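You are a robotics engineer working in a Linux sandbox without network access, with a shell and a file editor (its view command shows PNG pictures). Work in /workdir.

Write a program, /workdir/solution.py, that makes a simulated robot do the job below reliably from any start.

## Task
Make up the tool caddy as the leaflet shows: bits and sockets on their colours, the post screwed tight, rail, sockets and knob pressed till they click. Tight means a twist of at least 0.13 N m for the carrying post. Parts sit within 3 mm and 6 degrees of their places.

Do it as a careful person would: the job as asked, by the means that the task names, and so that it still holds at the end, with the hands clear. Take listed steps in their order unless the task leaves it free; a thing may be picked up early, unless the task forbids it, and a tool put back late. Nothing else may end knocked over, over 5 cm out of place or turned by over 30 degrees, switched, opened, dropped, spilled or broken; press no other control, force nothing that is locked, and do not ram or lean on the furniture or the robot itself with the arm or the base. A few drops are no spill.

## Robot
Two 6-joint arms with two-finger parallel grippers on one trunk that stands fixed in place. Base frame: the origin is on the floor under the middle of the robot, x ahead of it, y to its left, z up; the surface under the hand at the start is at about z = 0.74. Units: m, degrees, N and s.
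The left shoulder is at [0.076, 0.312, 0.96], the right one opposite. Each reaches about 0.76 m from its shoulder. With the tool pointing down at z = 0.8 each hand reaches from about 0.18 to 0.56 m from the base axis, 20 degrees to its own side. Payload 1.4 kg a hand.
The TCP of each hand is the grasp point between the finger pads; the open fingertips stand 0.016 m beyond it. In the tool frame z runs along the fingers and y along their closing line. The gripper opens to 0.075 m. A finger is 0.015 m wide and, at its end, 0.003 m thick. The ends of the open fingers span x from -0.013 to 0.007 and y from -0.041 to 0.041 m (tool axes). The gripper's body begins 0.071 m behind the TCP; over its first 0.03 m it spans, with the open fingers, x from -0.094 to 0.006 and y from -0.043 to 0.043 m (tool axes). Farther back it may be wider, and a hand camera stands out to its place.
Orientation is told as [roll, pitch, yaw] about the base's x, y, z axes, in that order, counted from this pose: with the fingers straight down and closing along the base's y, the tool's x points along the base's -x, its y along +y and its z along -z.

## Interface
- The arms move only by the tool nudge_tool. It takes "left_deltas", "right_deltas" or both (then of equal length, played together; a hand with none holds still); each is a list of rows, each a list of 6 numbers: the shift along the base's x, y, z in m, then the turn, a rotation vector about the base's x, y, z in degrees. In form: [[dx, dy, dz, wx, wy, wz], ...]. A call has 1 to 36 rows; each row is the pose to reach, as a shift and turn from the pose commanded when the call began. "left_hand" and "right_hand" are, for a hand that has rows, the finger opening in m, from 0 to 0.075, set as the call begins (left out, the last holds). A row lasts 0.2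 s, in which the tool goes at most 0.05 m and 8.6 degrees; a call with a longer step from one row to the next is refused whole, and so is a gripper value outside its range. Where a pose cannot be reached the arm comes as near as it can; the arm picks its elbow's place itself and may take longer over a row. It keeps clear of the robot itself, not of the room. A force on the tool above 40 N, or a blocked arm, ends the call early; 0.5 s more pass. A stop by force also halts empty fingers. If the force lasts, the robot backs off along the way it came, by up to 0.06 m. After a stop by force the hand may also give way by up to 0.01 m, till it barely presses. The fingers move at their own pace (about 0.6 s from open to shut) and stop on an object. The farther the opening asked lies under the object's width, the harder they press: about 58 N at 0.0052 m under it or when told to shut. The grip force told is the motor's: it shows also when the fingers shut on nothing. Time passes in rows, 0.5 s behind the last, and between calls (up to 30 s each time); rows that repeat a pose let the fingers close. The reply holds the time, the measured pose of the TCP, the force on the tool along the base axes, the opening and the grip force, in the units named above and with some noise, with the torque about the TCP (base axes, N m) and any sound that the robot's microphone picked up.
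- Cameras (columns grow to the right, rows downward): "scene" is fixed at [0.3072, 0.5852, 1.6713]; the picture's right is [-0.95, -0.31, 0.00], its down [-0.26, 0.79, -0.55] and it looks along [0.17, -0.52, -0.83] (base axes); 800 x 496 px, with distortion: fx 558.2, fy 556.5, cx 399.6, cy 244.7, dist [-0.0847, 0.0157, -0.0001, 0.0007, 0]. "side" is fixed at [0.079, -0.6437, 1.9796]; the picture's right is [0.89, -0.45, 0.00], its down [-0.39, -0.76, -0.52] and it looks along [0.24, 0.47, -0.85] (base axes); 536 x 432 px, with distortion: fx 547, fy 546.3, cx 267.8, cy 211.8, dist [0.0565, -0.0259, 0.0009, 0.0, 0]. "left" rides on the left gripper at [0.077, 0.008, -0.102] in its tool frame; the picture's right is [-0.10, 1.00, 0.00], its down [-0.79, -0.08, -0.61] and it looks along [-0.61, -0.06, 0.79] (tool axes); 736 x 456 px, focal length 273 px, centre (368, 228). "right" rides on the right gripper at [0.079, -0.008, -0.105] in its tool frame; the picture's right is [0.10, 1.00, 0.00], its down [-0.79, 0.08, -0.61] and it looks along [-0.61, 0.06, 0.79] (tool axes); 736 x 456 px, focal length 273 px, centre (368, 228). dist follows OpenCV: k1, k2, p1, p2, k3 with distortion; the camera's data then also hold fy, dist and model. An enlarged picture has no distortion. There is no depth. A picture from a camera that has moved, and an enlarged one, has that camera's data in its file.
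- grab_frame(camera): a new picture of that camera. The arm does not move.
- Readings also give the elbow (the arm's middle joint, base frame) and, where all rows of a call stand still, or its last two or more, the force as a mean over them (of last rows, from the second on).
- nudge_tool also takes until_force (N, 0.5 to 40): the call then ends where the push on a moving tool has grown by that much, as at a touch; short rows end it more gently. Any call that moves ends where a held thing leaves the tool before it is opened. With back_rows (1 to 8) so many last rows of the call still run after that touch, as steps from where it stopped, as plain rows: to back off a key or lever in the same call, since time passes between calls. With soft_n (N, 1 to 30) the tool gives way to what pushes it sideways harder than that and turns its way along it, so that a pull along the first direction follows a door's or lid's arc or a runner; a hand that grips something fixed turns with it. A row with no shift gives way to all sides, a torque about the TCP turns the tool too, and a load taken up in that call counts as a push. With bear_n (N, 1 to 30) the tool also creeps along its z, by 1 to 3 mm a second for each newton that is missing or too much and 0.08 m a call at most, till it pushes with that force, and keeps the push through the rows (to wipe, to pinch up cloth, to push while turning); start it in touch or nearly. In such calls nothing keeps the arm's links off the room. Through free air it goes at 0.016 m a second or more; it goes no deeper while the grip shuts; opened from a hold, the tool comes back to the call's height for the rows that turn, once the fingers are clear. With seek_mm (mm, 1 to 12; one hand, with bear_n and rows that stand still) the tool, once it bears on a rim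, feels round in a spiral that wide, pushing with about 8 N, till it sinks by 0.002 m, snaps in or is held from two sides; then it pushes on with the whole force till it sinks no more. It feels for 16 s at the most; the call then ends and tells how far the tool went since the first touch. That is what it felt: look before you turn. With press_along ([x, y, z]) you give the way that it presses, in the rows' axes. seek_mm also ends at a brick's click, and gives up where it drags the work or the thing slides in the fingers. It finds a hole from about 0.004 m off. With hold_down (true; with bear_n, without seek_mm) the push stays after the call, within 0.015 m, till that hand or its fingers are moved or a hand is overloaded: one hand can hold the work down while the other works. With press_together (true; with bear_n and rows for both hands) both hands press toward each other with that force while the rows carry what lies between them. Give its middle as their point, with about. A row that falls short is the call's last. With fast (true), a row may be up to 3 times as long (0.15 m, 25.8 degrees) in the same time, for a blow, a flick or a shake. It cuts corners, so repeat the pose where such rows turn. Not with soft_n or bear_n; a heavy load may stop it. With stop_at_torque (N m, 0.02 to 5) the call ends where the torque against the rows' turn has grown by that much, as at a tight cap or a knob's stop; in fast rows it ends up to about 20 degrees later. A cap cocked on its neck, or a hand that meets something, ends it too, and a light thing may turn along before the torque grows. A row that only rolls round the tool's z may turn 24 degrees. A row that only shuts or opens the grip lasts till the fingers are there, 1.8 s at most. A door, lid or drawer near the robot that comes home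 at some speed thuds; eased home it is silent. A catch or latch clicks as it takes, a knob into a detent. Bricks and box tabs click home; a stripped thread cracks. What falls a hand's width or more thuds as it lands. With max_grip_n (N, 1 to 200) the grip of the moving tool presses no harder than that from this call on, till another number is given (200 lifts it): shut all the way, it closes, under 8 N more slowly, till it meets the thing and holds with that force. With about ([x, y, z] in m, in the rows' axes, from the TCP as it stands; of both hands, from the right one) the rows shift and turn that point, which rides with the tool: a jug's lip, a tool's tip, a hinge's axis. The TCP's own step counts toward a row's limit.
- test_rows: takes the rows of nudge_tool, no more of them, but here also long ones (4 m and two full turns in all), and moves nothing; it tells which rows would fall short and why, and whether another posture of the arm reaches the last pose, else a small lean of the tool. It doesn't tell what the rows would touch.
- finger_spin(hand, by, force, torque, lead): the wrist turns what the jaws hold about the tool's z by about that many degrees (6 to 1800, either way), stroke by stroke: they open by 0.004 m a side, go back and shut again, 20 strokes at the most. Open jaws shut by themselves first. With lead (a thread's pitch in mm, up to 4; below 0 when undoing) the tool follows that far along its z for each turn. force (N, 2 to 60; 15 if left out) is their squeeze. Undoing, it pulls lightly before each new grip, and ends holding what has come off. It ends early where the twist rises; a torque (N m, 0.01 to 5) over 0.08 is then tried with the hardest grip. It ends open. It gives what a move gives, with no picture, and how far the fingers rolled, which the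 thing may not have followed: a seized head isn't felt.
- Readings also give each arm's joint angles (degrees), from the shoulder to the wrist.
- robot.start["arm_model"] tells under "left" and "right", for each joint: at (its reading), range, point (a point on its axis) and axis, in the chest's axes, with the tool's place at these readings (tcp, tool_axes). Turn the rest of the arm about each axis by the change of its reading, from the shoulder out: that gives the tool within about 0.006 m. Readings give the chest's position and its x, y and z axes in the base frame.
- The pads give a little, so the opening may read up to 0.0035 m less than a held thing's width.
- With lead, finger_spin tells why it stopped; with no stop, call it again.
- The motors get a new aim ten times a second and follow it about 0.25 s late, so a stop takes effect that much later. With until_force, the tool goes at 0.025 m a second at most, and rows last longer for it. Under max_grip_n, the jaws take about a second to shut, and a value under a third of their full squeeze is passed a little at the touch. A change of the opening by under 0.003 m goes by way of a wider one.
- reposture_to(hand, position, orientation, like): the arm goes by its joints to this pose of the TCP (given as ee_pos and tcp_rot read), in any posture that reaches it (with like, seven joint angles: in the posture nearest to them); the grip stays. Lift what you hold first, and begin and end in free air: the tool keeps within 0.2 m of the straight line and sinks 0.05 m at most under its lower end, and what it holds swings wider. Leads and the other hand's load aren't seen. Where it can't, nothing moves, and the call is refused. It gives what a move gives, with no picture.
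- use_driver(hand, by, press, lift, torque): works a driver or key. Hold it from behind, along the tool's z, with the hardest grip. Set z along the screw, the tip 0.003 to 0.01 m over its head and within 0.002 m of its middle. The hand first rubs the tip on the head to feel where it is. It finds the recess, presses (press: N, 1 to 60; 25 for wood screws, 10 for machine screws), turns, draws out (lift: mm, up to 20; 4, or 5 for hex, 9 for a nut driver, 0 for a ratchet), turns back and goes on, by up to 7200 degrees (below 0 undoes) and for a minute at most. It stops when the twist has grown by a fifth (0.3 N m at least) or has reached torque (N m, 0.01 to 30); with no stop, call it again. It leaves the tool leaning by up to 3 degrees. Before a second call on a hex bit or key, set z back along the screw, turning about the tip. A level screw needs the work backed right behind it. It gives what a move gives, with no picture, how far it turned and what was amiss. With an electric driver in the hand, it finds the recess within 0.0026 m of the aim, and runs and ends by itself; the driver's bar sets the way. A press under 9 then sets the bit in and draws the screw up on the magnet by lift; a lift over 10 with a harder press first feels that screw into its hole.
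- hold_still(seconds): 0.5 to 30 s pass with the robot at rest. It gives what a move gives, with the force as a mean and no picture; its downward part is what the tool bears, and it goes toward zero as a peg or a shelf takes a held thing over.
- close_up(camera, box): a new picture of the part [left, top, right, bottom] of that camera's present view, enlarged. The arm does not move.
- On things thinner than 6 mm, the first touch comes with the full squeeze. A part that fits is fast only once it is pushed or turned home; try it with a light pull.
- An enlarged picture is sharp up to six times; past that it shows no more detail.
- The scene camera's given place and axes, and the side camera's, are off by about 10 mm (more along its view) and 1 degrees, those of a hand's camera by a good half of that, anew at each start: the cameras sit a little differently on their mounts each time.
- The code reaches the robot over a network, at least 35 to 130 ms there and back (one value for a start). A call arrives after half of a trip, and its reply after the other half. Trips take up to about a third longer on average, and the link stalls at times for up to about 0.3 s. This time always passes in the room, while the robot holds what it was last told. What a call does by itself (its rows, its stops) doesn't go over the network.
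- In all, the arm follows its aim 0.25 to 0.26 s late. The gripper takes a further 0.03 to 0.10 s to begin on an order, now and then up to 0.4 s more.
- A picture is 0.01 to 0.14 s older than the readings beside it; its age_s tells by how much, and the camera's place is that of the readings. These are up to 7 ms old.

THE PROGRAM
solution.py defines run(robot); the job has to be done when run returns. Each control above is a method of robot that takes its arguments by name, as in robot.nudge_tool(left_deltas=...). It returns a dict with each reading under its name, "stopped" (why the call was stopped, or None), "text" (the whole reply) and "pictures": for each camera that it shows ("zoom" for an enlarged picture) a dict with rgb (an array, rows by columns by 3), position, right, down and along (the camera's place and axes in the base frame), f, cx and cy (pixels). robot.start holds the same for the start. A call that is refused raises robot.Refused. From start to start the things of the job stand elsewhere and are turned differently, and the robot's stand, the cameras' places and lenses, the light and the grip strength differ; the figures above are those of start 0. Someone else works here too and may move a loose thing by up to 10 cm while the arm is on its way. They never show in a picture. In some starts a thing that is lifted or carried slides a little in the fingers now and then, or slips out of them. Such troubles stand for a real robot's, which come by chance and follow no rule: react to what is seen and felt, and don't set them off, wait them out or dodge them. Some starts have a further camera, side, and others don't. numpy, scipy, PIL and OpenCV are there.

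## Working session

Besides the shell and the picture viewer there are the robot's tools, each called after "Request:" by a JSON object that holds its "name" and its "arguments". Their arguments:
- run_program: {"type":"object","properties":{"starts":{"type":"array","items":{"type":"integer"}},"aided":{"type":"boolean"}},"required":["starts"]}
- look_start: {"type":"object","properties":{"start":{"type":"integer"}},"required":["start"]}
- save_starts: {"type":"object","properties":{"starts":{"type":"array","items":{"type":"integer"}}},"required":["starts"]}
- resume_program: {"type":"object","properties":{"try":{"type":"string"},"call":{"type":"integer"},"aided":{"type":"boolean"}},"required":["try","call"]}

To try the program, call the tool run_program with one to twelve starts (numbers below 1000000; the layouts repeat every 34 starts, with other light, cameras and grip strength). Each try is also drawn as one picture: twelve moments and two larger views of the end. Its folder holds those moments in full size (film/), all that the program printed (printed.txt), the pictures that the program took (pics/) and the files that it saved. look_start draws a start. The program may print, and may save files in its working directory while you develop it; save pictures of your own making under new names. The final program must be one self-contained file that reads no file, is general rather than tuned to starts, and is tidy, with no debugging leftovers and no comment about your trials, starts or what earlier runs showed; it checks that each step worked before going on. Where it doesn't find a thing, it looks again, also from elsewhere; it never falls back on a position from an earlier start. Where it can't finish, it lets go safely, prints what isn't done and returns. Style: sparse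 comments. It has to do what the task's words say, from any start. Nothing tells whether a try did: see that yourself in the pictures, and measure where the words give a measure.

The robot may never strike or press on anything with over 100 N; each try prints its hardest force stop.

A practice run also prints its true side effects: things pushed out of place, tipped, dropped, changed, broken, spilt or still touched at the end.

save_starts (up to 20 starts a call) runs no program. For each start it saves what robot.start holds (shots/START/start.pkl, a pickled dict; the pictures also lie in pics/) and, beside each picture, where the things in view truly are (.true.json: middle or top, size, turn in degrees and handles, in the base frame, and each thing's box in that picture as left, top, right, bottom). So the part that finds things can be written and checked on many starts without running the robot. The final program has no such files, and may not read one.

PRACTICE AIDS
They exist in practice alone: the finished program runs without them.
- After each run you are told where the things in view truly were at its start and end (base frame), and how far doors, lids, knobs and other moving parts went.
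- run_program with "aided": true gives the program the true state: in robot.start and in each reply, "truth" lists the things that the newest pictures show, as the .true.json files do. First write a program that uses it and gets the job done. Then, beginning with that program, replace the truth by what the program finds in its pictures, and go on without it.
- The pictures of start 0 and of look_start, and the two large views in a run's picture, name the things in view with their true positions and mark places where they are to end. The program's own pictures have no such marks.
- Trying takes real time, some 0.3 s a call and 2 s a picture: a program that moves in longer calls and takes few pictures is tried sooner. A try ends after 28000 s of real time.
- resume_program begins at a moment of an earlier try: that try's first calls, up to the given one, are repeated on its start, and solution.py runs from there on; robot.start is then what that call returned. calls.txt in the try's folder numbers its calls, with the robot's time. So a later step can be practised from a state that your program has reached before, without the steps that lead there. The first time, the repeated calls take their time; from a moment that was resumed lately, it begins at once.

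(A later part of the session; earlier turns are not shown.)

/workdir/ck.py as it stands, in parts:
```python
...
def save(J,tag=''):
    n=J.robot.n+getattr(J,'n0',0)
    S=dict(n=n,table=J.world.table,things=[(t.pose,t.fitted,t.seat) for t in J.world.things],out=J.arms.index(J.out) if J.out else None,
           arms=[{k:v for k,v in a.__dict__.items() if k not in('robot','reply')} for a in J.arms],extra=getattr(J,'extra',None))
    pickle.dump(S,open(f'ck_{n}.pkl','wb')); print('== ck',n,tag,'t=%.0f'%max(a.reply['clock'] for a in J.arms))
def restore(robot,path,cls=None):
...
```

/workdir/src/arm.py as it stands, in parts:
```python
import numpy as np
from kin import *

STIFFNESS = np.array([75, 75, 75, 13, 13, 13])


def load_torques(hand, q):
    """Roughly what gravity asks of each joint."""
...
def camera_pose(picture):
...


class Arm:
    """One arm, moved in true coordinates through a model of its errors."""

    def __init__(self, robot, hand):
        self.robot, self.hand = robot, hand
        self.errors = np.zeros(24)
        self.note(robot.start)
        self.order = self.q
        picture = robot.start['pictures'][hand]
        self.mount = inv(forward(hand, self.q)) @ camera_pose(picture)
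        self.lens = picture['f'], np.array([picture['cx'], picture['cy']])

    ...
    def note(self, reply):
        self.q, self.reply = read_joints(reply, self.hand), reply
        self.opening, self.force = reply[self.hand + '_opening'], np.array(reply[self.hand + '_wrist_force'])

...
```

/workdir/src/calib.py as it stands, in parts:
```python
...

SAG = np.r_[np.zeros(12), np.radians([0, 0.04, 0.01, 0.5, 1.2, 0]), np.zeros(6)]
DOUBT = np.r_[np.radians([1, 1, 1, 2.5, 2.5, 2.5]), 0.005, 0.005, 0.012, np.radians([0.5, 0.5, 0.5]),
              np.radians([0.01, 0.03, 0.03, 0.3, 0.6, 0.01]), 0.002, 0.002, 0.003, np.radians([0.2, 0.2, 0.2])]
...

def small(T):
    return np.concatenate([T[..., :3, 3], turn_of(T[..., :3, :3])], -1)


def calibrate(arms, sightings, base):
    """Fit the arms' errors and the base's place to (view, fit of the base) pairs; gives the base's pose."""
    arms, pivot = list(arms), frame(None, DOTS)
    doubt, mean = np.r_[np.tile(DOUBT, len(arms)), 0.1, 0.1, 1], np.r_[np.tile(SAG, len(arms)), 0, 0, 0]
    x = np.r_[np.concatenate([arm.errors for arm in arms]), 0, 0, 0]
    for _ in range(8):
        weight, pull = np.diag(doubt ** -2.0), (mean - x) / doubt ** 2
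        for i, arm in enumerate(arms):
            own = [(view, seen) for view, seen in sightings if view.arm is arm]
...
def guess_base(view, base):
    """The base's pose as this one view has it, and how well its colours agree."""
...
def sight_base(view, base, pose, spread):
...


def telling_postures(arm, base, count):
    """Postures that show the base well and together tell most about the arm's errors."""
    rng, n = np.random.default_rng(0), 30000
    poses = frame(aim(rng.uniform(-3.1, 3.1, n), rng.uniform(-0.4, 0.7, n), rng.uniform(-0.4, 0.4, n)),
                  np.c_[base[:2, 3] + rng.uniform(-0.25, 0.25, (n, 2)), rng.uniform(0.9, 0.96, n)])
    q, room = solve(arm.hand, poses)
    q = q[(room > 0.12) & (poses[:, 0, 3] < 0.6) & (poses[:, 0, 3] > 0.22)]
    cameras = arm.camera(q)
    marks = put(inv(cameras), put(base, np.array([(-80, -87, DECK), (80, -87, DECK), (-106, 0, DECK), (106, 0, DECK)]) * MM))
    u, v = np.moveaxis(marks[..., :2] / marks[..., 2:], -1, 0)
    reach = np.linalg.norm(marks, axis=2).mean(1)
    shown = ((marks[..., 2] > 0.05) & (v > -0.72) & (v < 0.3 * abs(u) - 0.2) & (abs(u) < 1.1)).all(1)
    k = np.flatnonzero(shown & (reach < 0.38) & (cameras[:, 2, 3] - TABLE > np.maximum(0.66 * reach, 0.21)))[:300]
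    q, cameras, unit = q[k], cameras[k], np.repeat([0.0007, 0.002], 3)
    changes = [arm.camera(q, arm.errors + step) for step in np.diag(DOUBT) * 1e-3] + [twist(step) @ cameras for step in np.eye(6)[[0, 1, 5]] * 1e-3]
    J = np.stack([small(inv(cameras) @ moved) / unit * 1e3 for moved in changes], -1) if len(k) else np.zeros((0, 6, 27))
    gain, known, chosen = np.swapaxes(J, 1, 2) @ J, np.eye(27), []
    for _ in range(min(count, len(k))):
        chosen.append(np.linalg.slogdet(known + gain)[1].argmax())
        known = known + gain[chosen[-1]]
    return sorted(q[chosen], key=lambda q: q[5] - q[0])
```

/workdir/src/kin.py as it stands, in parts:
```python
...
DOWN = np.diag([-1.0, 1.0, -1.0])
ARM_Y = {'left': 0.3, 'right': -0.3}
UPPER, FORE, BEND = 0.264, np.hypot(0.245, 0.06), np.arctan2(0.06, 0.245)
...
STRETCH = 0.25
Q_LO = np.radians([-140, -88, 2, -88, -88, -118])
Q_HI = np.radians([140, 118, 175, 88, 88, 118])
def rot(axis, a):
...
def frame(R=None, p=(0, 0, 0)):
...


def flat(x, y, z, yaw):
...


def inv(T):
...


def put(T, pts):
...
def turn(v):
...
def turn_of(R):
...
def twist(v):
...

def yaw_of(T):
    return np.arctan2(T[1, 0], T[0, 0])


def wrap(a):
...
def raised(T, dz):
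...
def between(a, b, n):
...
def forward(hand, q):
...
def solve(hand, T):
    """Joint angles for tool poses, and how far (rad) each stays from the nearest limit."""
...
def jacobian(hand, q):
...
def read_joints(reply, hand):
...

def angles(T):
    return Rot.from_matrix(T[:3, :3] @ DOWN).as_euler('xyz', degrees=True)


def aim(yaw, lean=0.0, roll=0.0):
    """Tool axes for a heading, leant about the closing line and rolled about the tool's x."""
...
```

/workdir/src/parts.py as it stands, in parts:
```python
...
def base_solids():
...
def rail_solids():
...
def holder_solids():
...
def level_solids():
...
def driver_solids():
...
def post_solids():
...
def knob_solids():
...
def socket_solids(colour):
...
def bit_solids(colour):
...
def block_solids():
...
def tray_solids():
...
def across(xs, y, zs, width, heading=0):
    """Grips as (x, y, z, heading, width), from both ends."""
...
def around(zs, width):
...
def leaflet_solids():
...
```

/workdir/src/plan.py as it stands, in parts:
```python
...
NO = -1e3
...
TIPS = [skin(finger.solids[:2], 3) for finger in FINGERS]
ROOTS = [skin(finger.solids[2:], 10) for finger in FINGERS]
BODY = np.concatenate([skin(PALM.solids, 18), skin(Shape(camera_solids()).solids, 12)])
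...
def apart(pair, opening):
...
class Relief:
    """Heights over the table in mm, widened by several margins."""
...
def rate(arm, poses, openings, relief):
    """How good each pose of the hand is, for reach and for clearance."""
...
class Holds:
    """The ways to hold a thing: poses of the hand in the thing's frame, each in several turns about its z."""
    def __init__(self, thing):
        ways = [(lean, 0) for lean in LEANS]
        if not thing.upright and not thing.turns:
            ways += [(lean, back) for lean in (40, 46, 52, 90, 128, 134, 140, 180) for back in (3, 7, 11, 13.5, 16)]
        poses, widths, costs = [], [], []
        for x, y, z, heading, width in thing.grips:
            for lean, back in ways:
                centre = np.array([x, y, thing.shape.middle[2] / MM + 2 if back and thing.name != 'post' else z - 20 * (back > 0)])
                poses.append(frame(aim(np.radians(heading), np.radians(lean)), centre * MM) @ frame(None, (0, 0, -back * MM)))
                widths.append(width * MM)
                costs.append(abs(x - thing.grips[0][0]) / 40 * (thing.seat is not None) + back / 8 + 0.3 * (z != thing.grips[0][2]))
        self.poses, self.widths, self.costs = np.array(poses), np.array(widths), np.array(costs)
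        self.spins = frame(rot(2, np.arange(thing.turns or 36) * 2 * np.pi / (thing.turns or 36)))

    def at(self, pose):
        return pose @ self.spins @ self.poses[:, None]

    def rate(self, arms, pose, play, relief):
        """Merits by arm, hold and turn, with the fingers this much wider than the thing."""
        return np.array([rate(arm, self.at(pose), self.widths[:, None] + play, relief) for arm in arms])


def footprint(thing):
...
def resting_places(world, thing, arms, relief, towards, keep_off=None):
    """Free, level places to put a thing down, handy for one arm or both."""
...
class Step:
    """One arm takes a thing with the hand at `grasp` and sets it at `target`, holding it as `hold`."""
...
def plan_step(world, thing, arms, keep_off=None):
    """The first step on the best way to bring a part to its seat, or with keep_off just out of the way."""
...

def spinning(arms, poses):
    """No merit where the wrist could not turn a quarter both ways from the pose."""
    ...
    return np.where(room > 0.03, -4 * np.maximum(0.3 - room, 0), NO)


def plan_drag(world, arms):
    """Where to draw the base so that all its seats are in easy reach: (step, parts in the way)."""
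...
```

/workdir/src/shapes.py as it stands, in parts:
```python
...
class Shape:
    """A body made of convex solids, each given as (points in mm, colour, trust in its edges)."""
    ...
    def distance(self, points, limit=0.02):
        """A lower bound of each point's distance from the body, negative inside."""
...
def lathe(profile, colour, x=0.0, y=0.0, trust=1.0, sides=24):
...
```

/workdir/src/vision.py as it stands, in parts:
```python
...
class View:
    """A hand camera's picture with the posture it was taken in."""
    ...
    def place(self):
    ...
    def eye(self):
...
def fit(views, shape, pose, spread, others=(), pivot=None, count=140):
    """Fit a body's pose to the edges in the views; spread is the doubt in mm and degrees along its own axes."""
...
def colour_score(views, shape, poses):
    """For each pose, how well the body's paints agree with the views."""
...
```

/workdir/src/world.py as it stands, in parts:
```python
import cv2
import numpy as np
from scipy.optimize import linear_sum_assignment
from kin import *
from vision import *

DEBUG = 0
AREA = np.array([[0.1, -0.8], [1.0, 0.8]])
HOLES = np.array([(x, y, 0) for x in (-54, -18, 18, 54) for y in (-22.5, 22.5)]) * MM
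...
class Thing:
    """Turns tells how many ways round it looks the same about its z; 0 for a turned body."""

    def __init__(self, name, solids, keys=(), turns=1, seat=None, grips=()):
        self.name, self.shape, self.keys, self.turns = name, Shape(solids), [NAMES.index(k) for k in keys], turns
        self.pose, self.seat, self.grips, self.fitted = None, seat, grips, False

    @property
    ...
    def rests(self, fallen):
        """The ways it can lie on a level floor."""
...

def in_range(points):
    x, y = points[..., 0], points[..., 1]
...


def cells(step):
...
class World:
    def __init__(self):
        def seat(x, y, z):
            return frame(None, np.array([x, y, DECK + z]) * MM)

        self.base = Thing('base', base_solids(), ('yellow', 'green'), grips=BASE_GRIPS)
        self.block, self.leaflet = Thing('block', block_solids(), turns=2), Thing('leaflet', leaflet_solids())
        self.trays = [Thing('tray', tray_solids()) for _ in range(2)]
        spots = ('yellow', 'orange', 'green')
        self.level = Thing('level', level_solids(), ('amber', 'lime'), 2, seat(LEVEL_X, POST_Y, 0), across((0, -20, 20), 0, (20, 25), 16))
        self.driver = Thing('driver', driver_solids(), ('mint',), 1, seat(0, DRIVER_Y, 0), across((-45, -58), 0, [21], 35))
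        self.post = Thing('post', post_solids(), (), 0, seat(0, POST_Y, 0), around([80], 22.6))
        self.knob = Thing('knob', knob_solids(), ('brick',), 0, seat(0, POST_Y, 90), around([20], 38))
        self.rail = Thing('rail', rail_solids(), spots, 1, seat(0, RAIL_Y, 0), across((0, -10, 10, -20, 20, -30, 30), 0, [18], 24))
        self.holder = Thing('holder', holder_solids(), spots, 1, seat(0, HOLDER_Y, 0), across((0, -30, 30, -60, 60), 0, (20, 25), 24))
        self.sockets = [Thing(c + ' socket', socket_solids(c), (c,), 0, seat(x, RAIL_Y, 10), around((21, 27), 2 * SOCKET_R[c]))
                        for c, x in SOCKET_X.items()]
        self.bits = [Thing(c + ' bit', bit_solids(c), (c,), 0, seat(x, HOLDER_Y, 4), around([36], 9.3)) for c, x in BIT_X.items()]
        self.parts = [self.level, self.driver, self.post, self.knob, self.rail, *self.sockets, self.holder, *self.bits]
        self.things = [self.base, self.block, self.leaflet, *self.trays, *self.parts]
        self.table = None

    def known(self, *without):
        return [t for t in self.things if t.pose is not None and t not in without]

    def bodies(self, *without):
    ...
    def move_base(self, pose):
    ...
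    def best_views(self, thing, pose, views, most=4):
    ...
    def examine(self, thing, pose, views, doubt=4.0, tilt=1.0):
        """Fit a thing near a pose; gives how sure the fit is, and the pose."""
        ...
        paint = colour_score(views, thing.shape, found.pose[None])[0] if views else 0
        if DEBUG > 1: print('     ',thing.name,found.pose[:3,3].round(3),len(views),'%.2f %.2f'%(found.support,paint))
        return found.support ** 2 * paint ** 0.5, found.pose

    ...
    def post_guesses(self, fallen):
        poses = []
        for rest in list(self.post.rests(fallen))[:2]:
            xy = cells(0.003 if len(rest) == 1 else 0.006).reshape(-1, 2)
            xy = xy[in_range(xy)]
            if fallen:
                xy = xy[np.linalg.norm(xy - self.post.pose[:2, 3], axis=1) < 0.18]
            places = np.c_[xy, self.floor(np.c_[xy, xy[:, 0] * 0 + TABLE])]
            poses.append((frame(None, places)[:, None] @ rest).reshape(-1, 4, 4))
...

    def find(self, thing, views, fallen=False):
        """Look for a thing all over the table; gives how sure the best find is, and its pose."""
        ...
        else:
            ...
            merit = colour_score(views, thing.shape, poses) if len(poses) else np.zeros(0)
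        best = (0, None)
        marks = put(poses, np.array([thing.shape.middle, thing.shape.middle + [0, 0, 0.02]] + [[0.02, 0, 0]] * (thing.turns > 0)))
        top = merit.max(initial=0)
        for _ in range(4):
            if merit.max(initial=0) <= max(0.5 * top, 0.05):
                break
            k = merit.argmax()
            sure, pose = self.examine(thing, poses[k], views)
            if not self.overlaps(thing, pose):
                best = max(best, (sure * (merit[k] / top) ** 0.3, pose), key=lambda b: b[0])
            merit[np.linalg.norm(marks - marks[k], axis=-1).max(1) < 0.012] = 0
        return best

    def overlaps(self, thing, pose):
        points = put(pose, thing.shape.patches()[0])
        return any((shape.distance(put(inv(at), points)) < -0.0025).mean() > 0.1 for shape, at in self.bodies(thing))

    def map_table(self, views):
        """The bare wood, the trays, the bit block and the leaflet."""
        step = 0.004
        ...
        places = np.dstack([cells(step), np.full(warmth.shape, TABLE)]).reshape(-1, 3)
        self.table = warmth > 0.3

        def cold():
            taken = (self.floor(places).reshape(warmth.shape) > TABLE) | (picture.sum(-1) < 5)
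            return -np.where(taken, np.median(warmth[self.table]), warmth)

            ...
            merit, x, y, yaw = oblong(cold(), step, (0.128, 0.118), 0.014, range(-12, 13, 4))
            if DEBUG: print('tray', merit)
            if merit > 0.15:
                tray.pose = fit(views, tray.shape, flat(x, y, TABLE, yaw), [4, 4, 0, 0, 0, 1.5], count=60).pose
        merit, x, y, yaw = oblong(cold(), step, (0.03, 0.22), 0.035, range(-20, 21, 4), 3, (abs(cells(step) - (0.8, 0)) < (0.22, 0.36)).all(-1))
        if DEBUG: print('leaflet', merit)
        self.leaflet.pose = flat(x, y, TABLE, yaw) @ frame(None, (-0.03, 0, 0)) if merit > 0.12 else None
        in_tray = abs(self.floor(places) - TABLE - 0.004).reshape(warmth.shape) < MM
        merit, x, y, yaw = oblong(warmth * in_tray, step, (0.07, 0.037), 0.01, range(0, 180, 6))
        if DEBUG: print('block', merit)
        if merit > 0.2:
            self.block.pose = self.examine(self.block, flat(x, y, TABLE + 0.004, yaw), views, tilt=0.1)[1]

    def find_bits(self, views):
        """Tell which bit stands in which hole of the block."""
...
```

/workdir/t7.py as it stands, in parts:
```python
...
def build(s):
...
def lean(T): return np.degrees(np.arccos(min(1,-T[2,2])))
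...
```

```bash
cd /workdir; cp -r src src_old4; python3 - <<'E'
import re
s=open('src/arm.py').read()
i=s.index('class Arm:')
head=s[:i]
body='''class Trouble(Exception):
    """A step did not go as planned."""


class Arm:
    """One arm, moved in true coordinates through a model of its errors."""

    def __init__(self, robot, hand):
        self.robot, self.hand = robot, hand
        self.errors, self.clicks, self.grasp = SAG.copy(), 0, None
        self.note(robot.start)
        self.order = self.q
        picture = robot.start['pictures'][hand]
        self.mount = inv(forward(hand, self.q)) @ camera_pose(picture)
        self.lens = picture['f'], np.array([picture['cx'], picture['cy']])

    def true(self, q, errors=None):
        e = self.errors if errors is None else errors
        return twist(e[18:]) @ forward(self.hand, q + e[:6] + e[12:18] * load_torques(self.hand, q))

    def camera(self, q, errors=None):
        e = self.errors if errors is None else errors
        return self.true(q, e) @ self.mount @ twist(e[6:12])

    def joints(self, pose):
        e = self.errors
        bent = solve(self.hand, inv(twist(e[18:])) @ pose)[0] - e[:6]
        q = bent - e[12:18] * load_torques(self.hand, bent)
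        return bent - e[12:18] * load_torques(self.hand, q)

    def room(self, poses):
        """How far the joints stay from their limits at these poses."""
        q, room = solve(self.hand, inv(twist(self.errors[18:])) @ poses)
        q = q - self.errors[:6]
        stretch = q[..., 2] - BEND - STRETCH
        return np.minimum(np.minimum(room, stretch), np.minimum(q - Q_LO, Q_HI - q).min(-1))

    @property
    def pose(self):
        return self.true(self.q)

    def note(self, reply):
        self.q, self.reply = read_joints(reply, self.hand), reply
        self.opening, self.torque = reply[self.hand + '_opening'], reply[self.hand + '_wrist_torque'][2]
        self.clicks += any(line.startswith('heard') and ('snap' in line or 'click' in line) for line in reply['text'].split('\\n'))

    def play(self, path, opening=None, may_stop=False, **options):
        """Send rows that take the command through these joint angles; tells why they stopped, if they did."""
        start, poses = forward(self.hand, self.order), forward(self.hand, path)
        rows = np.c_[poses[:, :3, 3] - start[:3, 3], np.degrees(turn_of(poses[:, :3, :3] @ start[:3, :3].T))]
        if opening is not None:
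            options[self.hand + '_hand'] = float(np.clip(opening, 0, 0.075))
        try:
            self.note(self.robot.nudge_tool(**{self.hand + '_deltas': rows.round(7).tolist()}, **options))
        except self.robot.Refused as refusal:
            raise Trouble(str(refusal))
        self.order, stopped = path[-1], self.reply['stopped']
        if stopped:
            log('stop', stopped[:90])  #dbg
            self.relax()
        if self.grasp and (self.opening < self.grasp.opening - 0.005 or 'left the tool' in (stopped or '')):
            self.grasp.lost(self.pose)
            self.grasp = None
            raise Trouble('it slipped out of the fingers')
        if stopped and not may_stop:
            raise Trouble(stopped)
        return stopped

    def relax(self):
        """Set the command to where the arm is; after a stop it is otherwise unknown."""
        self.order, reply = self.q, self.reply
        try:
            self.note(self.robot.reposture_to(hand=self.hand, position=list(reply[self.hand + '_ee_pos']),
                                              orientation=list(reply[self.hand + '_tcp_rot']), like=list(reply[self.hand + '_joint angles'])))
        except self.robot.Refused as refusal:
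            print(refusal)
        log('relax', sh(inv(self.true(self.order)) @ self.pose), self.reply['stopped'])  #dbg

    def follow(self, corners, speed=1.0, opening=None, rest=0, **options):
        """Take the command through these joint angles, easing in and out."""
        corners = np.vstack([self.order, corners])
        dense = np.concatenate([np.linspace(a, b, 12, endpoint=False) for a, b in zip(corners, corners[1:])] + [corners[-1:]])
        poses = forward(self.hand, dense)
        shift = np.linalg.norm(np.diff(poses[:, :3, 3], axis=0), axis=1)
        swing = np.linalg.norm(turn_of(poses[1:, :3, :3] @ np.swapaxes(poses[:-1, :3, :3], 1, 2)), axis=1)
        cost = np.r_[0, np.cumsum(np.maximum(shift / 0.04, swing / np.radians(7)) / speed + 1e-9)]
        n = int(np.ceil(cost[-1] + 1)) if cost[-1] > 0.3 else 1
        steps = np.minimum(np.minimum(np.arange(n) + 0.6, np.arange(n)[::-1] + 0.4), 1)
        at = np.cumsum(steps) / steps.sum() * cost[-1]
        path = np.array([np.interp(at, cost, column) for column in dense.T]).T
        path = np.vstack([path] + [path[-1]] * max(rest, speed > 1))
        for part in np.array_split(path, -(-len(path) // 36)):
            stopped = self.play(part, opening, **options, **({'fast': True} if speed > 1 else {}))
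            if stopped:
                return stopped

    def line(self, goal, speed=1.0, opening=None, **options):
        return self.follow(self.joints(between(self.true(self.order), goal, 6)), speed, opening, **options)

    def rise(self, height, speed=0.6):
        self.line(raised(self.true(self.order), height), speed)

    def grip(self, opening):
        self.play(self.order[None], opening, may_stop=True)

    def miss(self, goal):
        return np.r_[goal[:3, 3] - self.pose[:3, 3], turn_of(goal[:3, :3] @ self.pose[:3, :3].T)]

    def settle(self, goal, speed=0.3, near=0.0006, tries=7):
        """Move the command on till, in spite of friction, the readings agree with a pose; gives how far off it stays."""
        for k in range(tries):
            miss, order = self.miss(goal) * (0.8 if k else 1), self.true(self.order)
            if np.linalg.norm(miss * (1, 1, 0.6, 0.04, 0.04, 0.06)) < near * (0.6 + k / 5):
                break
            if k and np.linalg.norm(order[:3, 3] + miss[:3] - goal[:3, 3]) > 0.022:
                break
            self.line(frame(turn(miss[3:]) @ order[:3, :3], order[:3, 3] + miss[:3]), speed)
        log('   settle', k, (self.miss(goal)[:3] * 1e3).round(1), 'lead', ((self.true(self.order) - self.pose)[:3, 3] * 1e3).round(1))  #dbg
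        return np.linalg.norm(self.miss(goal)[:3])

    def probe(self, start, shift, strokes, **options):
        """From a settled command, shifted sideways: go down by each depth and wind up the soft joints to push with each force."""
        depths, forces = np.array(strokes).T
        q = self.joints(frame(None, np.c_[np.tile(shift, (len(depths), 1)), -depths]) @ self.true(start))
        return self.follow(q - jacobian(self.hand, self.q)[2] * forces[:, None] / STIFFNESS, 0.15, **options)
'''
head=head.replace('''STIFFNESS = np.array([75, 75, 75, 13, 13, 13])
''','''STIFFNESS = np.array([75, 75, 75, 13, 13, 13])
# An arm's errors: joint offsets, twist of the camera's mount, joint sag under load, twist of the trunk.
SAG = np.r_[np.zeros(12), np.radians([0, 0.04, 0.01, 0.5, 1.2, 0]), np.zeros(6)]
''').replace('from kin import *','from kin import *\nfrom debug import *')
open('src/arm.py','w').write(head+body)
s=open('src/calib.py').read()
s=s.replace("SAG = np.r_[np.zeros(12), np.radians([0, 0.04, 0.01, 0.5, 1.2, 0]), np.zeros(6)]\n","")
s=s.replace('''def small(T):
    return np.concatenate([T[..., :3, 3], turn_of(T[..., :3, :3])], -1)


''','')
open('src/calib.py','w').write(s)
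s=open('src/kin.py').read()
s=s.replace('''def yaw_of(T):''','''def small(T):
    return np.concatenate([T[..., :3, 3], turn_of(T[..., :3, :3])], -1)


def yaw_of(T):''')
s=s.replace('''def angles(T):
    return Rot.from_matrix(T[:3, :3] @ DOWN).as_euler('xyz', degrees=True)


''','')
open('src/kin.py','w').write(s)
E
cat > src/debug.py <<'E'
import numpy as np, pickle, time
from kin import *
np.set_printoptions(precision=4, suppress=True, linewidth=170)
class LOG: file = None; robot = None; n0 = 0
def log(*a):
    if LOG.file: print('%4d' % (LOG.robot.n + LOG.n0), *a, file=LOG.file, flush=True)
def sh(T): return (small(T) * np.repeat([1e3, 57.3], 3)).round(1)
def keep(tag, **kw):
    if LOG.file:
        with open('keep.pkl', 'ab') as f: pickle.dump((LOG.robot.n + LOG.n0, tag, kw), f)
def checkpoint(J, tag=''):
    if not LOG.file: return
    n = J.robot.n + LOG.n0
    S = dict(n=n, table=J.world.table, things=[{k: v for k, v in t.__dict__.items() if k in ('pose', 'fitted', 'handled', 'refuted', 'last', 'clicked')} for t in J.world.things],
             out=J.arms.index(J.out) if J.out else None, arms=[{k: v for k, v in a.__dict__.items() if k not in ('robot', 'reply', 'grasp')} for a in J.arms])
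    pickle.dump(S, open(f'ck_{n}.pkl', 'wb')); log('==', tag, 't=%.0f' % max(a.reply['clock'] for a in J.arms), 'cpu=%.0f' % time.process_time())
class Rec:
    def __init__(s, robot):
        s._r = robot; s.start = robot.start; s.Refused = robot.Refused; s.n = 0; s._f = open('log.pkl', 'wb'); s._put('start', {}, robot.start)
        LOG.file = open('dbg.txt', 'w'); LOG.robot = s; s.truth = robot.start.get('truth')
    def _put(s, name, kw, r):
        d = {k: v for k, v in r.items() if k != 'pictures'}
        d['pictures'] = {c: {k: v for k, v in p.items() if k != 'rgb'} for c, p in r.get('pictures', {}).items()}
        pickle.dump((s.n, name, kw, d), s._f); s._f.flush()
    def __getattr__(s, name):
        def call(**kw):
            r = getattr(s._r, name)(**kw); s.n += 1; s._put(name, kw, r); return r
        return call
E
```

```text
(no output)
```

```bash
cd /workdir; python3 - <<'E'
s=open('src/calib.py').read()
i=s.index('def telling_postures')
s=s[:i]+'''def postures_showing(arm, points):
    """Postures high over the table from which the hand's camera shows the points well."""
    rng, n = np.random.default_rng(0), 30000
    poses = frame(aim(rng.uniform(-3.1, 3.1, n), rng.uniform(-0.4, 0.7, n), rng.uniform(-0.4, 0.4, n)),
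                  np.c_[points.mean(0)[:2] + rng.uniform(-0.25, 0.25, (n, 2)), rng.uniform(0.91, 0.96, n)])
    q, room = solve(arm.hand, poses)
    x, inward = poses[:, 0, 3], -poses[:, 1, 3] * np.sign(ARM_Y[arm.hand])
    q = q[(room > 0.12) & (x > 0.22) & (x < 0.6) & (inward < 0.15)]
    cameras = arm.camera(q)
    marks = put(inv(cameras), points)
    u, v = np.moveaxis(marks[..., :2] / marks[..., 2:], -1, 0)
    reach = np.linalg.norm(marks, axis=2).mean(1)
    shown = ((marks[..., 2] > 0.05) & (v > -0.72) & (v < 0.3 * abs(u) - 0.2) & (abs(u) < 1.1)).all(1)
    return q[shown & (reach < 0.38) & (cameras[:, 2, 3] - TABLE > np.maximum(0.66 * reach, 0.21))][:300]


def varied_postures(arm, points, count):
    """Postures that show the points from near by and from different sides."""
    q = postures_showing(arm, points)
    sight = arm.camera(q)[:, :3, 3] - points.mean(0)
    reach, novelty, chosen = np.linalg.norm(sight, axis=1), np.full(len(q), 0.2), []
    for _ in range(min(count, len(q))):
        chosen.append((novelty / reach ** 2).argmax())
        novelty = np.minimum(novelty, np.linalg.norm(sight - sight[chosen[-1]], axis=1))
    return sorted(q[chosen], key=lambda q: q[5] - q[0])


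def telling_postures(arm, base, count):
    """Postures that show the base well and together tell most about the arm's errors."""
    q = postures_showing(arm, put(base, np.array([(-80, -87, DECK), (80, -87, DECK), (-106, 0, DECK), (106, 0, DECK)]) * MM))
    if not len(q):
        return []
    cameras, unit = arm.camera(q), np.repeat([0.0007, 0.002], 3)
    changes = [arm.camera(q, arm.errors + step) for step in np.diag(DOUBT) * 1e-3]
    changes += [twist(step) @ cameras for step in np.eye(6)[[0, 1, 5]] * 1e-3]
    J = np.stack([small(inv(cameras) @ moved) / unit * 1e3 for moved in changes], -1)
    gain, known, chosen = np.swapaxes(J, 1, 2) @ J, np.eye(27), []
    for _ in range(min(count, len(q))):
        chosen.append(np.linalg.slogdet(known + gain)[1].argmax())
        known = known + gain[chosen[-1]]
    return sorted(q[chosen], key=lambda q: q[5] - q[0])
'''
open('src/calib.py','w').write(s)

s=open('src/world.py').read()
s=s.replace("DEBUG = 0\n","")
s=s.replace('''    def __init__(self, name, solids, keys=(), turns=1, seat=None, grips=()):
        self.name, self.shape, self.keys, self.turns = name, Shape(solids), [NAMES.index(k) for k in keys], turns
        self.pose, self.seat, self.grips, self.fitted = None, seat, grips, False
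''','''    def __init__(self, name, solids, keys=(), turns=1, grips=()):
        self.name, self.shape, self.keys, self.turns = name, Shape(solids), [NAMES.index(k) for k in keys], turns
        self.pose, self.grips, self.held = None, grips, False
''')
s=s.replace('''def in_range(points):''','''class Part(Thing):
    """Its seat is given on the base; depth is how far over the seat it rests when it misses."""

    def __init__(self, name, solids, keys, turns, grips, seat, depth, snaps=False, carrier=None):
        super().__init__(name, solids, keys, turns, grips)
        self.seat, self.depth = frame(None, np.add(seat, (0, 0, DECK)) * MM), depth * MM
        self.snaps, self.carrier = snaps, carrier
        self.fitted = self.handled = False
        self.last, self.origin, self.searches, self.refuted = None, None, 0, []

    def lose(self, pose):
        self.pose, self.last, self.searches, self.fitted, self.held = None, pose, 0, False, False


def in_range(points):''')
a=s.index("        def seat(x, y, z):"); b=s.index("        self.parts = [")
s=s[:a]+'''        self.base = Thing('base', base_solids(), ('yellow', 'green'), grips=BASE_GRIPS)
        self.block, self.leaflet = Thing('block', block_solids(), turns=2), Thing('leaflet', leaflet_solids())
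        self.trays = [Thing('tray', tray_solids()) for _ in range(2)]
        spots = ('yellow', 'orange', 'green')
        self.level = Part('level', level_solids(), ('amber', 'lime'), 2, across((0, -20, 20), 0, (20, 25), 16), (LEVEL_X, POST_Y, 0), 7)
        self.driver = Part('driver', driver_solids(), ('mint',), 1, across((-45, -58), 0, [21], 35), (0, DRIVER_Y, 0), 12)
        self.post = Part('post', post_solids(), (), 0, around([80], 22.6), (0, POST_Y, 0), 10.5)
        self.knob = Part('knob', knob_solids(), ('brick',), 0, around([20], 38), (0, POST_Y, 90), 10, True, self.post)
        self.rail = Part('rail', rail_solids(), spots, 1, across((0, -10, 10, -20, 20, -30, 30), 0, [18], 24), (0, RAIL_Y, 0), 8, True)
        self.holder = Part('holder', holder_solids(), spots, 1, across((0, -30, 30, -60, 60), 0, (20, 25), 24), (0, HOLDER_Y, 0), 7)
        self.sockets = [Part(c + ' socket', socket_solids(c), (c,), 0, around((21, 27), 2 * SOCKET_R[c]), (x, RAIL_Y, 10), 9, True, self.rail)
                        for c, x in SOCKET_X.items()]
        self.bits = [Part(c + ' bit', bit_solids(c), (c,), 0, around([36], 9.3), (x, HOLDER_Y, 4), 16, False, self.holder)
                     for c, x in BIT_X.items()]
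'''+s[b:]
s=s.replace("if t.pose is not None and t not in without]","if t.pose is not None and not t.held and t not in without]")
s=s.replace("        if DEBUG > 1: print('     ',thing.name,found.pose[:3,3].round(3),len(views),'%.2f %.2f'%(found.support,paint))\n","")
s=s.replace('''        poses = []
        for rest in list(self.post.rests(fallen))[:2]:
            xy = cells(0.003 if len(rest) == 1 else 0.006).reshape(-1, 2)
            xy = xy[in_range(xy)]
            if fallen:
                xy = xy[np.linalg.norm(xy - self.post.pose[:2, 3], axis=1) < 0.18]
''','''        poses, last = [], self.post.last
        for rest in list(self.post.rests(fallen and last is not None))[:2]:
            xy = cells(0.003 if len(rest) == 1 else 0.006).reshape(-1, 2)
            xy = xy[in_range(xy)]
            if len(rest) > 1:
                xy = xy[np.linalg.norm(xy - last[:2, 3], axis=1) < 0.18]
''')
a=s.index("        best = (0, None)\n"); b=s.index("    def overlaps")
s=s[:a]+'''        marks = put(poses, np.array([thing.shape.middle, thing.shape.middle + [0, 0, 0.02]] + [[0.02, 0, 0]] * (thing.turns > 0)))
        top, tries = merit.max(initial=0), []
        while len(tries) < 4 + 4 * fallen and merit.max(initial=0) > max(0.5 * top, 0.05):
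            k = merit.argmax()
            tries.append((poses[k], (merit[k] / top) ** 0.3))
            merit[np.linalg.norm(marks - marks[k], axis=-1).max(1) < 0.012] = 0
        if thing.handled:
            seat = self.base.pose @ thing.seat
            tries += [(pose, 1) for pose in (thing.origin, seat, raised(seat, thing.depth / 2), raised(seat, thing.depth))]
        best = (0, None)
        for pose, weight in tries:
            sure, pose = self.examine(thing, pose, views)
            sure *= weight * 0.6 ** sum(np.linalg.norm((pose - other)[:3, 3]) < 0.012 for other in thing.refuted)
            if sure > best[0] and not self.overlaps(thing, pose):
                best = sure, pose
        return best

'''+s[b:]
s=s.replace("for shape, at in self.bodies(thing))\n","for shape, at in self.bodies(thing, *self.mates(thing)))\n\n    def mates(self, part):\n        \"\"\"The things that a part may stand in.\"\"\"\n        return [part.carrier] + [self.block] * (part in self.bits)\n")
s=s.replace("            if DEBUG: print('tray', merit)\n","            log('tray %.2f' % merit)  #dbg\n").replace("        if DEBUG: print('leaflet', merit)\n","        log('leaflet %.2f' % merit)  #dbg\n").replace("        if DEBUG: print('block', merit)\n","        log('block %.2f' % merit)  #dbg\n")
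s=s.replace('''        self.table = warmth > 0.3

''','''        self.table = warmth > 0.3
        for thing in (*self.trays, self.block):
            thing.pose = None

''')
a=s.index("    def find_bits")
s=s[:a]+'''    def find_bits(self, bits, views):
        """Tell which bit stands in which hole of the block."""
        poses = flat(*self.block.pose[:2, 3], TABLE + 0.004, yaw_of(self.block.pose)) @ frame(None, HOLES)
        views = self.best_views(self.block, self.block.pose, views, 6)
        merit = np.array([colour_score(views, bit.shape, poses) for bit in bits])
        log('bits', merit.max(1).round(2), np.sort(merit, 1)[:, -2].round(2))  #dbg
        for i, k in zip(*linear_sum_assignment(-np.log(merit + 0.05))):
            if merit[i, k] > 0.1 and all(np.linalg.norm((poses[k] - other)[:3, 3]) > 0.008 for other in bits[i].refuted[1:]):
                bits[i].pose = poses[k]

    def take_stock(self, views):
        """Find all that is loose; a thing that these views miss is left where it was last seen."""
        loose = [part for part in (self.holder, self.rail, self.driver, self.level, self.knob, *self.sockets, self.post, *self.bits)
                 if not part.fitted and not part.held]
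        before = [part.pose for part in loose]
        for part in loose:
            part.pose = None
        self.map_table(views)
        bits = [bit for bit in self.bits if not bit.handled]
        if bits and self.block.pose is not None:
            self.find_bits(bits, views)
        for part, was in zip(loose, before):
            if part.pose is None:
                sure, pose = self.find(part, views, part.handled or part.searches > 0)
                part.pose = pose if sure > 0.2 else was
                log('found', part.name, '%.2f' % sure, '' if pose is None else pose[:3, 2:].T.round(3).ravel())  #dbg
            part.searches += part.pose is None
            part.fitted = part.handled and self.at_seat(part, part.pose)

    def at_seat(self, part, pose):
        if pose is None:
            return False
        off = inv(self.base.pose @ part.seat) @ pose
        turned = abs(wrap(yaw_of(off) * part.turns)) / max(part.turns, 1)
        return np.hypot(*off[:2, 3]) < 0.004 and abs(off[2, 3]) < 0.0028 and off[2, 2] > np.cos(0.1) and turned < 0.1
'''
s=s.replace("from vision import *\n","from vision import *\nfrom debug import *\n",1)
open('src/world.py','w').write(s)

s=open('src/plan.py').read()
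s=s.replace("abs(x - thing.grips[0][0]) / 40 * (thing.seat is not None)","abs(x - thing.grips[0][0]) / 40")
s=s.replace('''def spinning(arms, poses):''','''def plan_place(world, arm, to_seat):
    """Where the thing that is in the hand can go: to its seat if that is asked and in reach, else to a free place."""
    thing, hold, width = arm.grasp.thing, arm.grasp.hold, arm.grasp.width
    relief, spins = Relief(world.known()), Holds(thing).spins
    seat = world.base.pose @ thing.seat
    for final in (True, False) if to_seat else (False,):
        places = np.array([seat] if final else resting_places(world, thing, [arm], relief, seat[:3, 3]) + [thing.origin])
        targets = (places[:, None] @ spins).reshape(-1, 4, 4)
        merit = rate(arm, targets @ hold, width + (0.005 if final else 0.016), relief)
        if final and thing is world.post:
            merit += spinning([arm], targets @ hold)[0] + NO * (hold[2, 2] > -0.99)
        if merit.max() > NO / 2:
            return Step(merit.max(), arm, None, None, hold, width, targets[merit.argmax()], final)
    return None


def spinning(arms, poses):''')
open('src/plan.py','w').write(s)
E
cat > src/job.py <<'E'
import numpy as np
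from kin import *
from arm import *
from calib import *
from plan import *
from debug import *

WIDE = (108, 0, 628, 322)
# Stations of a hand: bearing (outwards from straight ahead), reach, height and lean.
SURVEY = np.array([(25, 0.27, 0.97, 12), (-20, 0.27, 0.97, 14), (-55, 0.32, 0.97, 14),
                   (-45, 0.45, 0.97, 22), (-12, 0.43, 0.97, 22), (20, 0.43, 0.97, 22)])
VARIANTS = np.array([(0, 0, 0, 0), (14, 0.02, -0.02, 4), (6, -0.04, -0.03, -6)])
PARK = (35, 0.25, 0.96, 0)
HAND = np.concatenate([apart(TIPS, 0.02)[::6], apart(TIPS, 0.06)[::6], apart(ROOTS, 0.05), BODY])
OFFSETS = np.stack(np.meshgrid(*[np.linspace(-4.5, 4.5, 37) * MM] * 2, indexing='ij'), -1)
TIGHT = 0.23


class Stuck(Exception):
    """The job cannot go on."""


def station(arm, bearing, reach, z, lean):
    bearing = np.radians(bearing) * np.sign(ARM_Y[arm.hand])
    return frame(aim(bearing, np.radians(lean)), (0.06 + reach * np.cos(bearing), ARM_Y[arm.hand] + reach * np.sin(bearing), z))


def levelled(pose, z=None):
    return flat(*pose[:2, 3], pose[2, 3] if z is None else z, yaw_of(pose))


class Grasp:
    """A part in the fingers; hold is the hand's pose in the part's frame."""

    def __init__(self, part, arm, step):
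        hold = inv(part.pose) @ arm.pose
        spin = np.arctan2(hold[1, 1], hold[0, 1]) - np.arctan2(step.hold[1, 1], step.hold[0, 1])
        if part.turns:
            spin = np.round(spin * part.turns / (2 * np.pi)) * 2 * np.pi / part.turns
        hold = frame(rot(2, -spin)) @ hold
        # The fingers square the part up and centre it as they shut.
        closing = step.hold[:3, 1]
        hold[:3, :3] = Rot.align_vectors(closing[None], hold[None, :3, 1])[0].as_matrix() @ hold[:3, :3]
        hold[:3, 3] -= closing * ((hold[:3, 3] - step.hold[:3, 3]) @ closing)
        self.thing, self.hold, self.width, self.opening, self.failures = part, hold, step.width, arm.opening, 0
        self.chance = (1 + (OFFSETS ** 2).sum(-1) / (2 * MM) ** 2) ** -2.5
        part.held, part.handled, part.origin, part.refuted = True, True, part.pose, []

    def lost(self, tool):
        self.thing.lose(tool @ inv(self.hold))

    def aim_after_miss(self, missed):
        """Rule out a seat near the spot that missed; gives the likeliest offset that is left."""
        self.chance *= 1 - 0.75 * np.exp(-(np.linalg.norm(OFFSETS - missed, axis=-1) / (1.2 * MM)) ** 4)
        return OFFSETS.reshape(-1, 2)[cv2.GaussianBlur(self.chance, (0, 0), 3).argmax()]


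class Job:
    def __init__(self, robot):
        self.robot, self.world = robot, World()
        self.arms = [Arm(robot, hand) for hand in ARM_Y]
        self.out, self.stale, self.tours = None, False, 0

    def look(self, arm, points=None, margin=20):
        """A picture from the hand, enlarged round the points if any are given."""
        box = WIDE
        if points is not None:
            seen = put(inv(arm.camera(arm.q)), points)
            uv = seen[:, :2] / np.maximum(seen[:, 2:], 0.03) * arm.lens[0] + arm.lens[1]
            size = 2 * arm.lens[1]
            lo, hi = np.clip(uv.min(0) - margin, 0, size), np.clip(uv.max(0) + margin, 0, size)
            half = size / 2 * np.clip(((hi - lo) / size).max(), 0.25, 1)
            middle = np.clip((lo + hi) / 2, half, size - half)
            box = (*(middle - half), *(middle + half))
        for _ in range(3):
            before = arm.camera(arm.q)
            view = View(self.robot.close_up(camera=arm.hand, box=[int(round(v)) for v in box])['pictures']['zoom'], arm)
            if np.linalg.norm(small(inv(before) @ view.pose) * (1, 1, 1, 0.2, 0.2, 0.2)) < 0.002:
                break
            log('   still moving')  #dbg
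            arm.play(arm.order[None])
        return view

    def travel(self, arm, goal, opening=None):
        """Go up, over and down to a pose, no higher than the way needs."""
        if self.out is not arm:
            self.park()
        self.out, points, here, grasp = arm, HAND, arm.true(arm.order), arm.grasp
        if grasp:
            points = np.concatenate([points, put(inv(grasp.hold), footprint(grasp.thing))])
        relief = Relief(self.world.known(), 32)
        lowest = 0.95 if self.stale else min(here[2, 3], goal[2, 3], 0.98)
        for z in np.arange(lowest, 0.99, 0.015):
            ends = [raised(pose, max(z - pose[2, 3], 0)) for pose in (here, goal)]
            if relief.gaps(arm.true(np.linspace(*arm.joints(np.array(ends)), 25)), points, 32)[0].min() > 28:
                break
        if ends[0][2, 3] > here[2, 3] + 0.003:
            arm.line(ends[0], 0.7 if grasp else 1.0)
        arm.follow([arm.joints(ends[1])], 1.0 if grasp else 1.8, None if grasp else opening, 1)
        if ends[1][2, 3] > goal[2, 3] + 0.003:
            arm.line(goal, 0.7, rest=1)

    def park(self):
        if self.out is not None:
            self.travel(self.out, station(self.out, *PARK), 0.0)
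            self.out = None

    def views_from(self, arm, poses, points=None):
        views = []
        for pose in poses:
            self.travel(arm, pose, 0.0)
            views.append(self.look(arm, points))
        return views

    def views_round(self, point, radius, count):
        """Pictures of one place from several sides."""
        points = point + radius * np.array([(1, 0, 0), (-1, 0, 0), (0, 1, 0), (0, -1, 0)])
        arm = min(self.arms, key=lambda arm: abs(point[1] - ARM_Y[arm.hand]) - 0.15 * (arm is self.out) + bool(arm.grasp))
        return self.views_from(arm, [arm.true(q) for q in varied_postures(arm, points, count)])

    def tour(self):
        """Pictures of the whole table, from a little elsewhere each time."""
        places = SURVEY + VARIANTS[self.tours % len(VARIANTS)]
        self.tours += 1
        arms = sorted(self.arms, key=lambda arm: arm is not self.out)
        return [view for arm in arms for view in self.views_from(arm, [station(arm, *place) for place in places])]

    def spot_base(self, views):
        """Sightings of the base, wherever it is; the best one first."""
        base = self.world.base
        guesses = sorted(((*guess_base(view, base), view) for view in views), key=lambda guess: -guess[0])
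        return [seen for merit, pose, view in guesses if merit > 0.4 for seen in sight_base(view, base, pose, [3, 3, 8, 3.5, 3.5, 1.5])]

    def survey(self):
        """Calibrate both arms on the base, and find all things."""
        base = self.world.base
        for arm in self.arms:
            arm.follow([arm.joints(station(arm, *PARK))], 2, 0)
        for _ in range(3):
            views = self.tour()
            sightings = self.spot_base(views)
            if not sightings:
                continue
            base.pose = calibrate(self.arms, sightings, levelled(sightings[0][0].pose @ sightings[0][1].pose, TABLE))
            for arm in self.arms[::-1]:
                postures = telling_postures(arm, base.pose, 6)
                near = self.views_from(arm, [arm.true(q) for q in postures], put(base.pose, base.shape.corners()))
                views, sightings = views + near, sightings + self.spot_base(near)
            self.park()
            for spread in ([2, 2, 2, 0.5, 0.5, 0.5], [1, 1, 1, 0.25, 0.25, 0.25], None):
                base.pose = calibrate(self.arms, sightings, base.pose)
                for view in views:
                    view.place()
                log('sightings', [sum(view.arm is arm for view, _ in sightings) for arm in self.arms])  #dbg
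                if spread:
                    sightings = [seen for view in views for seen in sight_base(view, base, base.pose, spread)]
            if min(sum(view.arm is arm for view, _ in sightings) for arm in self.arms) >= 6:
                return self.world.take_stock(views)
            for arm in self.arms:
                arm.errors = SAG.copy()
        raise Stuck('the base is not to be seen clearly')

    def find_base(self, views):
        world, base = self.world, self.world.base
        for again in (False, True):
            poses = [view.pose @ seen.pose for view, seen in self.spot_base(views)[:3]] if again else [base.pose]
            for pose in poses:
                pose = levelled(pose, TABLE)
                others = [(part.shape, pose @ inv(base.pose) @ part.pose) for part in world.parts if part.fitted]
                found = fit(world.best_views(base, pose, views), base.shape, pose, [4, 4, 0.5, 0.1, 0.1, 1.5], others)
                log('find base %.2f' % found.support, sh(inv(base.pose) @ found.pose))  #dbg
                if found.support > 0.7:
                    world.move_base(levelled(found.pose, TABLE))
                    return
        raise Trouble('the base is not to be seen')

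    def review(self, wanted):
        """Look over the table again, and closely where the wanted parts were last seen."""
        self.stale, views = True, []
        for part in [part for part in wanted if part.last is not None][:2]:
            views += self.views_round(np.r_[part.last[:2, 3], TABLE + 0.015], 0.05 + 0.02 * part.searches, 3)
        views += self.tour()
        self.find_base(views)
        self.world.take_stock(views)
        self.stale = False

    def sight_caddy(self, view, about):
        """The base's pose as the hand sees it from where it now is."""
        world = self.world
        for doubt in (3, 7):
            found = fit([view], world.base.shape, world.base.pose, [doubt, doubt, 1.2, 0.3, 0.3, doubt / 3], world.bodies(world.base), about, 200)
            log('   base %.2f %d' % (found.support, found.count), sh(inv(world.base.pose) @ found.pose))  #dbg
            if found.support > 0.62:
                world.move_base(levelled(found.pose, TABLE))
                return found.pose
        self.stale = True
        raise Trouble('the base is not where it was')

    def sight_part(self, part, view):
        """Correct a part's pose by a close picture, or mark the part as missing."""
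        was = part.pose
        sure, pose = self.world.examine(part, was, [view], 3, 0.4)
        if sure < 0.5:
            sure, pose = max((sure + 0.05, pose), self.world.examine(part, was, [view], 8, 1), key=lambda found: found[0])
        log('   sight %.2f' % sure, sh(inv(was) @ pose))  #dbg
        if sure < 0.34 - 0.05 * len(part.refuted):
            part.refuted.append(was)
            part.lose(was)
            raise Trouble('it is not where it was')
        part.pose = pose
        if np.linalg.norm(small(inv(was) @ pose) * (1, 1, 1, 0, 0, 0.06 * bool(part.turns))) > 0.009:
            raise Trouble('it has shifted')

    def take(self, thing, step):
        """Look at a thing from close by and shut the fingers on it."""
        arm, was = step.arm, thing.pose
        log('take', thing.name, arm.hand, '%.1f' % step.merit, 'final' if step.final else 'staging', 'tilt %.0f' % np.degrees(np.arccos(min(1, -step.grasp[2, 2]))), was[:3, 3].round(3))  #dbg
        self.travel(arm, raised(step.grasp, 0.05), step.opening)
        view = self.look(arm, put(was, thing.shape.corners()), 40)
        keep('take', name=thing.name, hand=arm.hand, pose=was)  #dbg
        if thing is self.world.base:
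            self.sight_caddy(view, step.hold[:3, 3])
        else:
            self.sight_part(thing, view)
        turned = yaw_of(thing.pose @ inv(was)) if thing.turns or not thing.upright else 0
        grasp = flat(*thing.pose[:3, 3], turned) @ frame(None, -was[:3, 3]) @ step.grasp
        arm.settle(raised(grasp, 0.025), 0.5, 0.0015, 3)
        arm.settle(raised(grasp, 0.012), 0.3, 0.001, 3)
        if arm.settle(grasp, 0.25, 0.001) < 0.0045:
            arm.grip(0)
            log('   grip %.1f of %.1f' % (arm.opening * 1e3, step.width * 1e3), sh(inv(grasp) @ arm.pose))  #dbg
            if abs(arm.opening - step.width) < 0.0045:
                return
            arm.grip(step.opening)
        self.stale = True
        raise Trouble('the fingers did not get round it')

    def pick(self, part, step):
        self.take(part, step)
        step.arm.grasp = Grasp(part, step.arm, step)

    def see_hold(self, arm):
        """Measure how the part lies in the fingers; gives the view, with the part as one of the hand's own bodies."""
        view, grasp = self.look(arm), arm.grasp
        part, others = grasp.thing, self.world.bodies()

        def attempt(pitch, spread):
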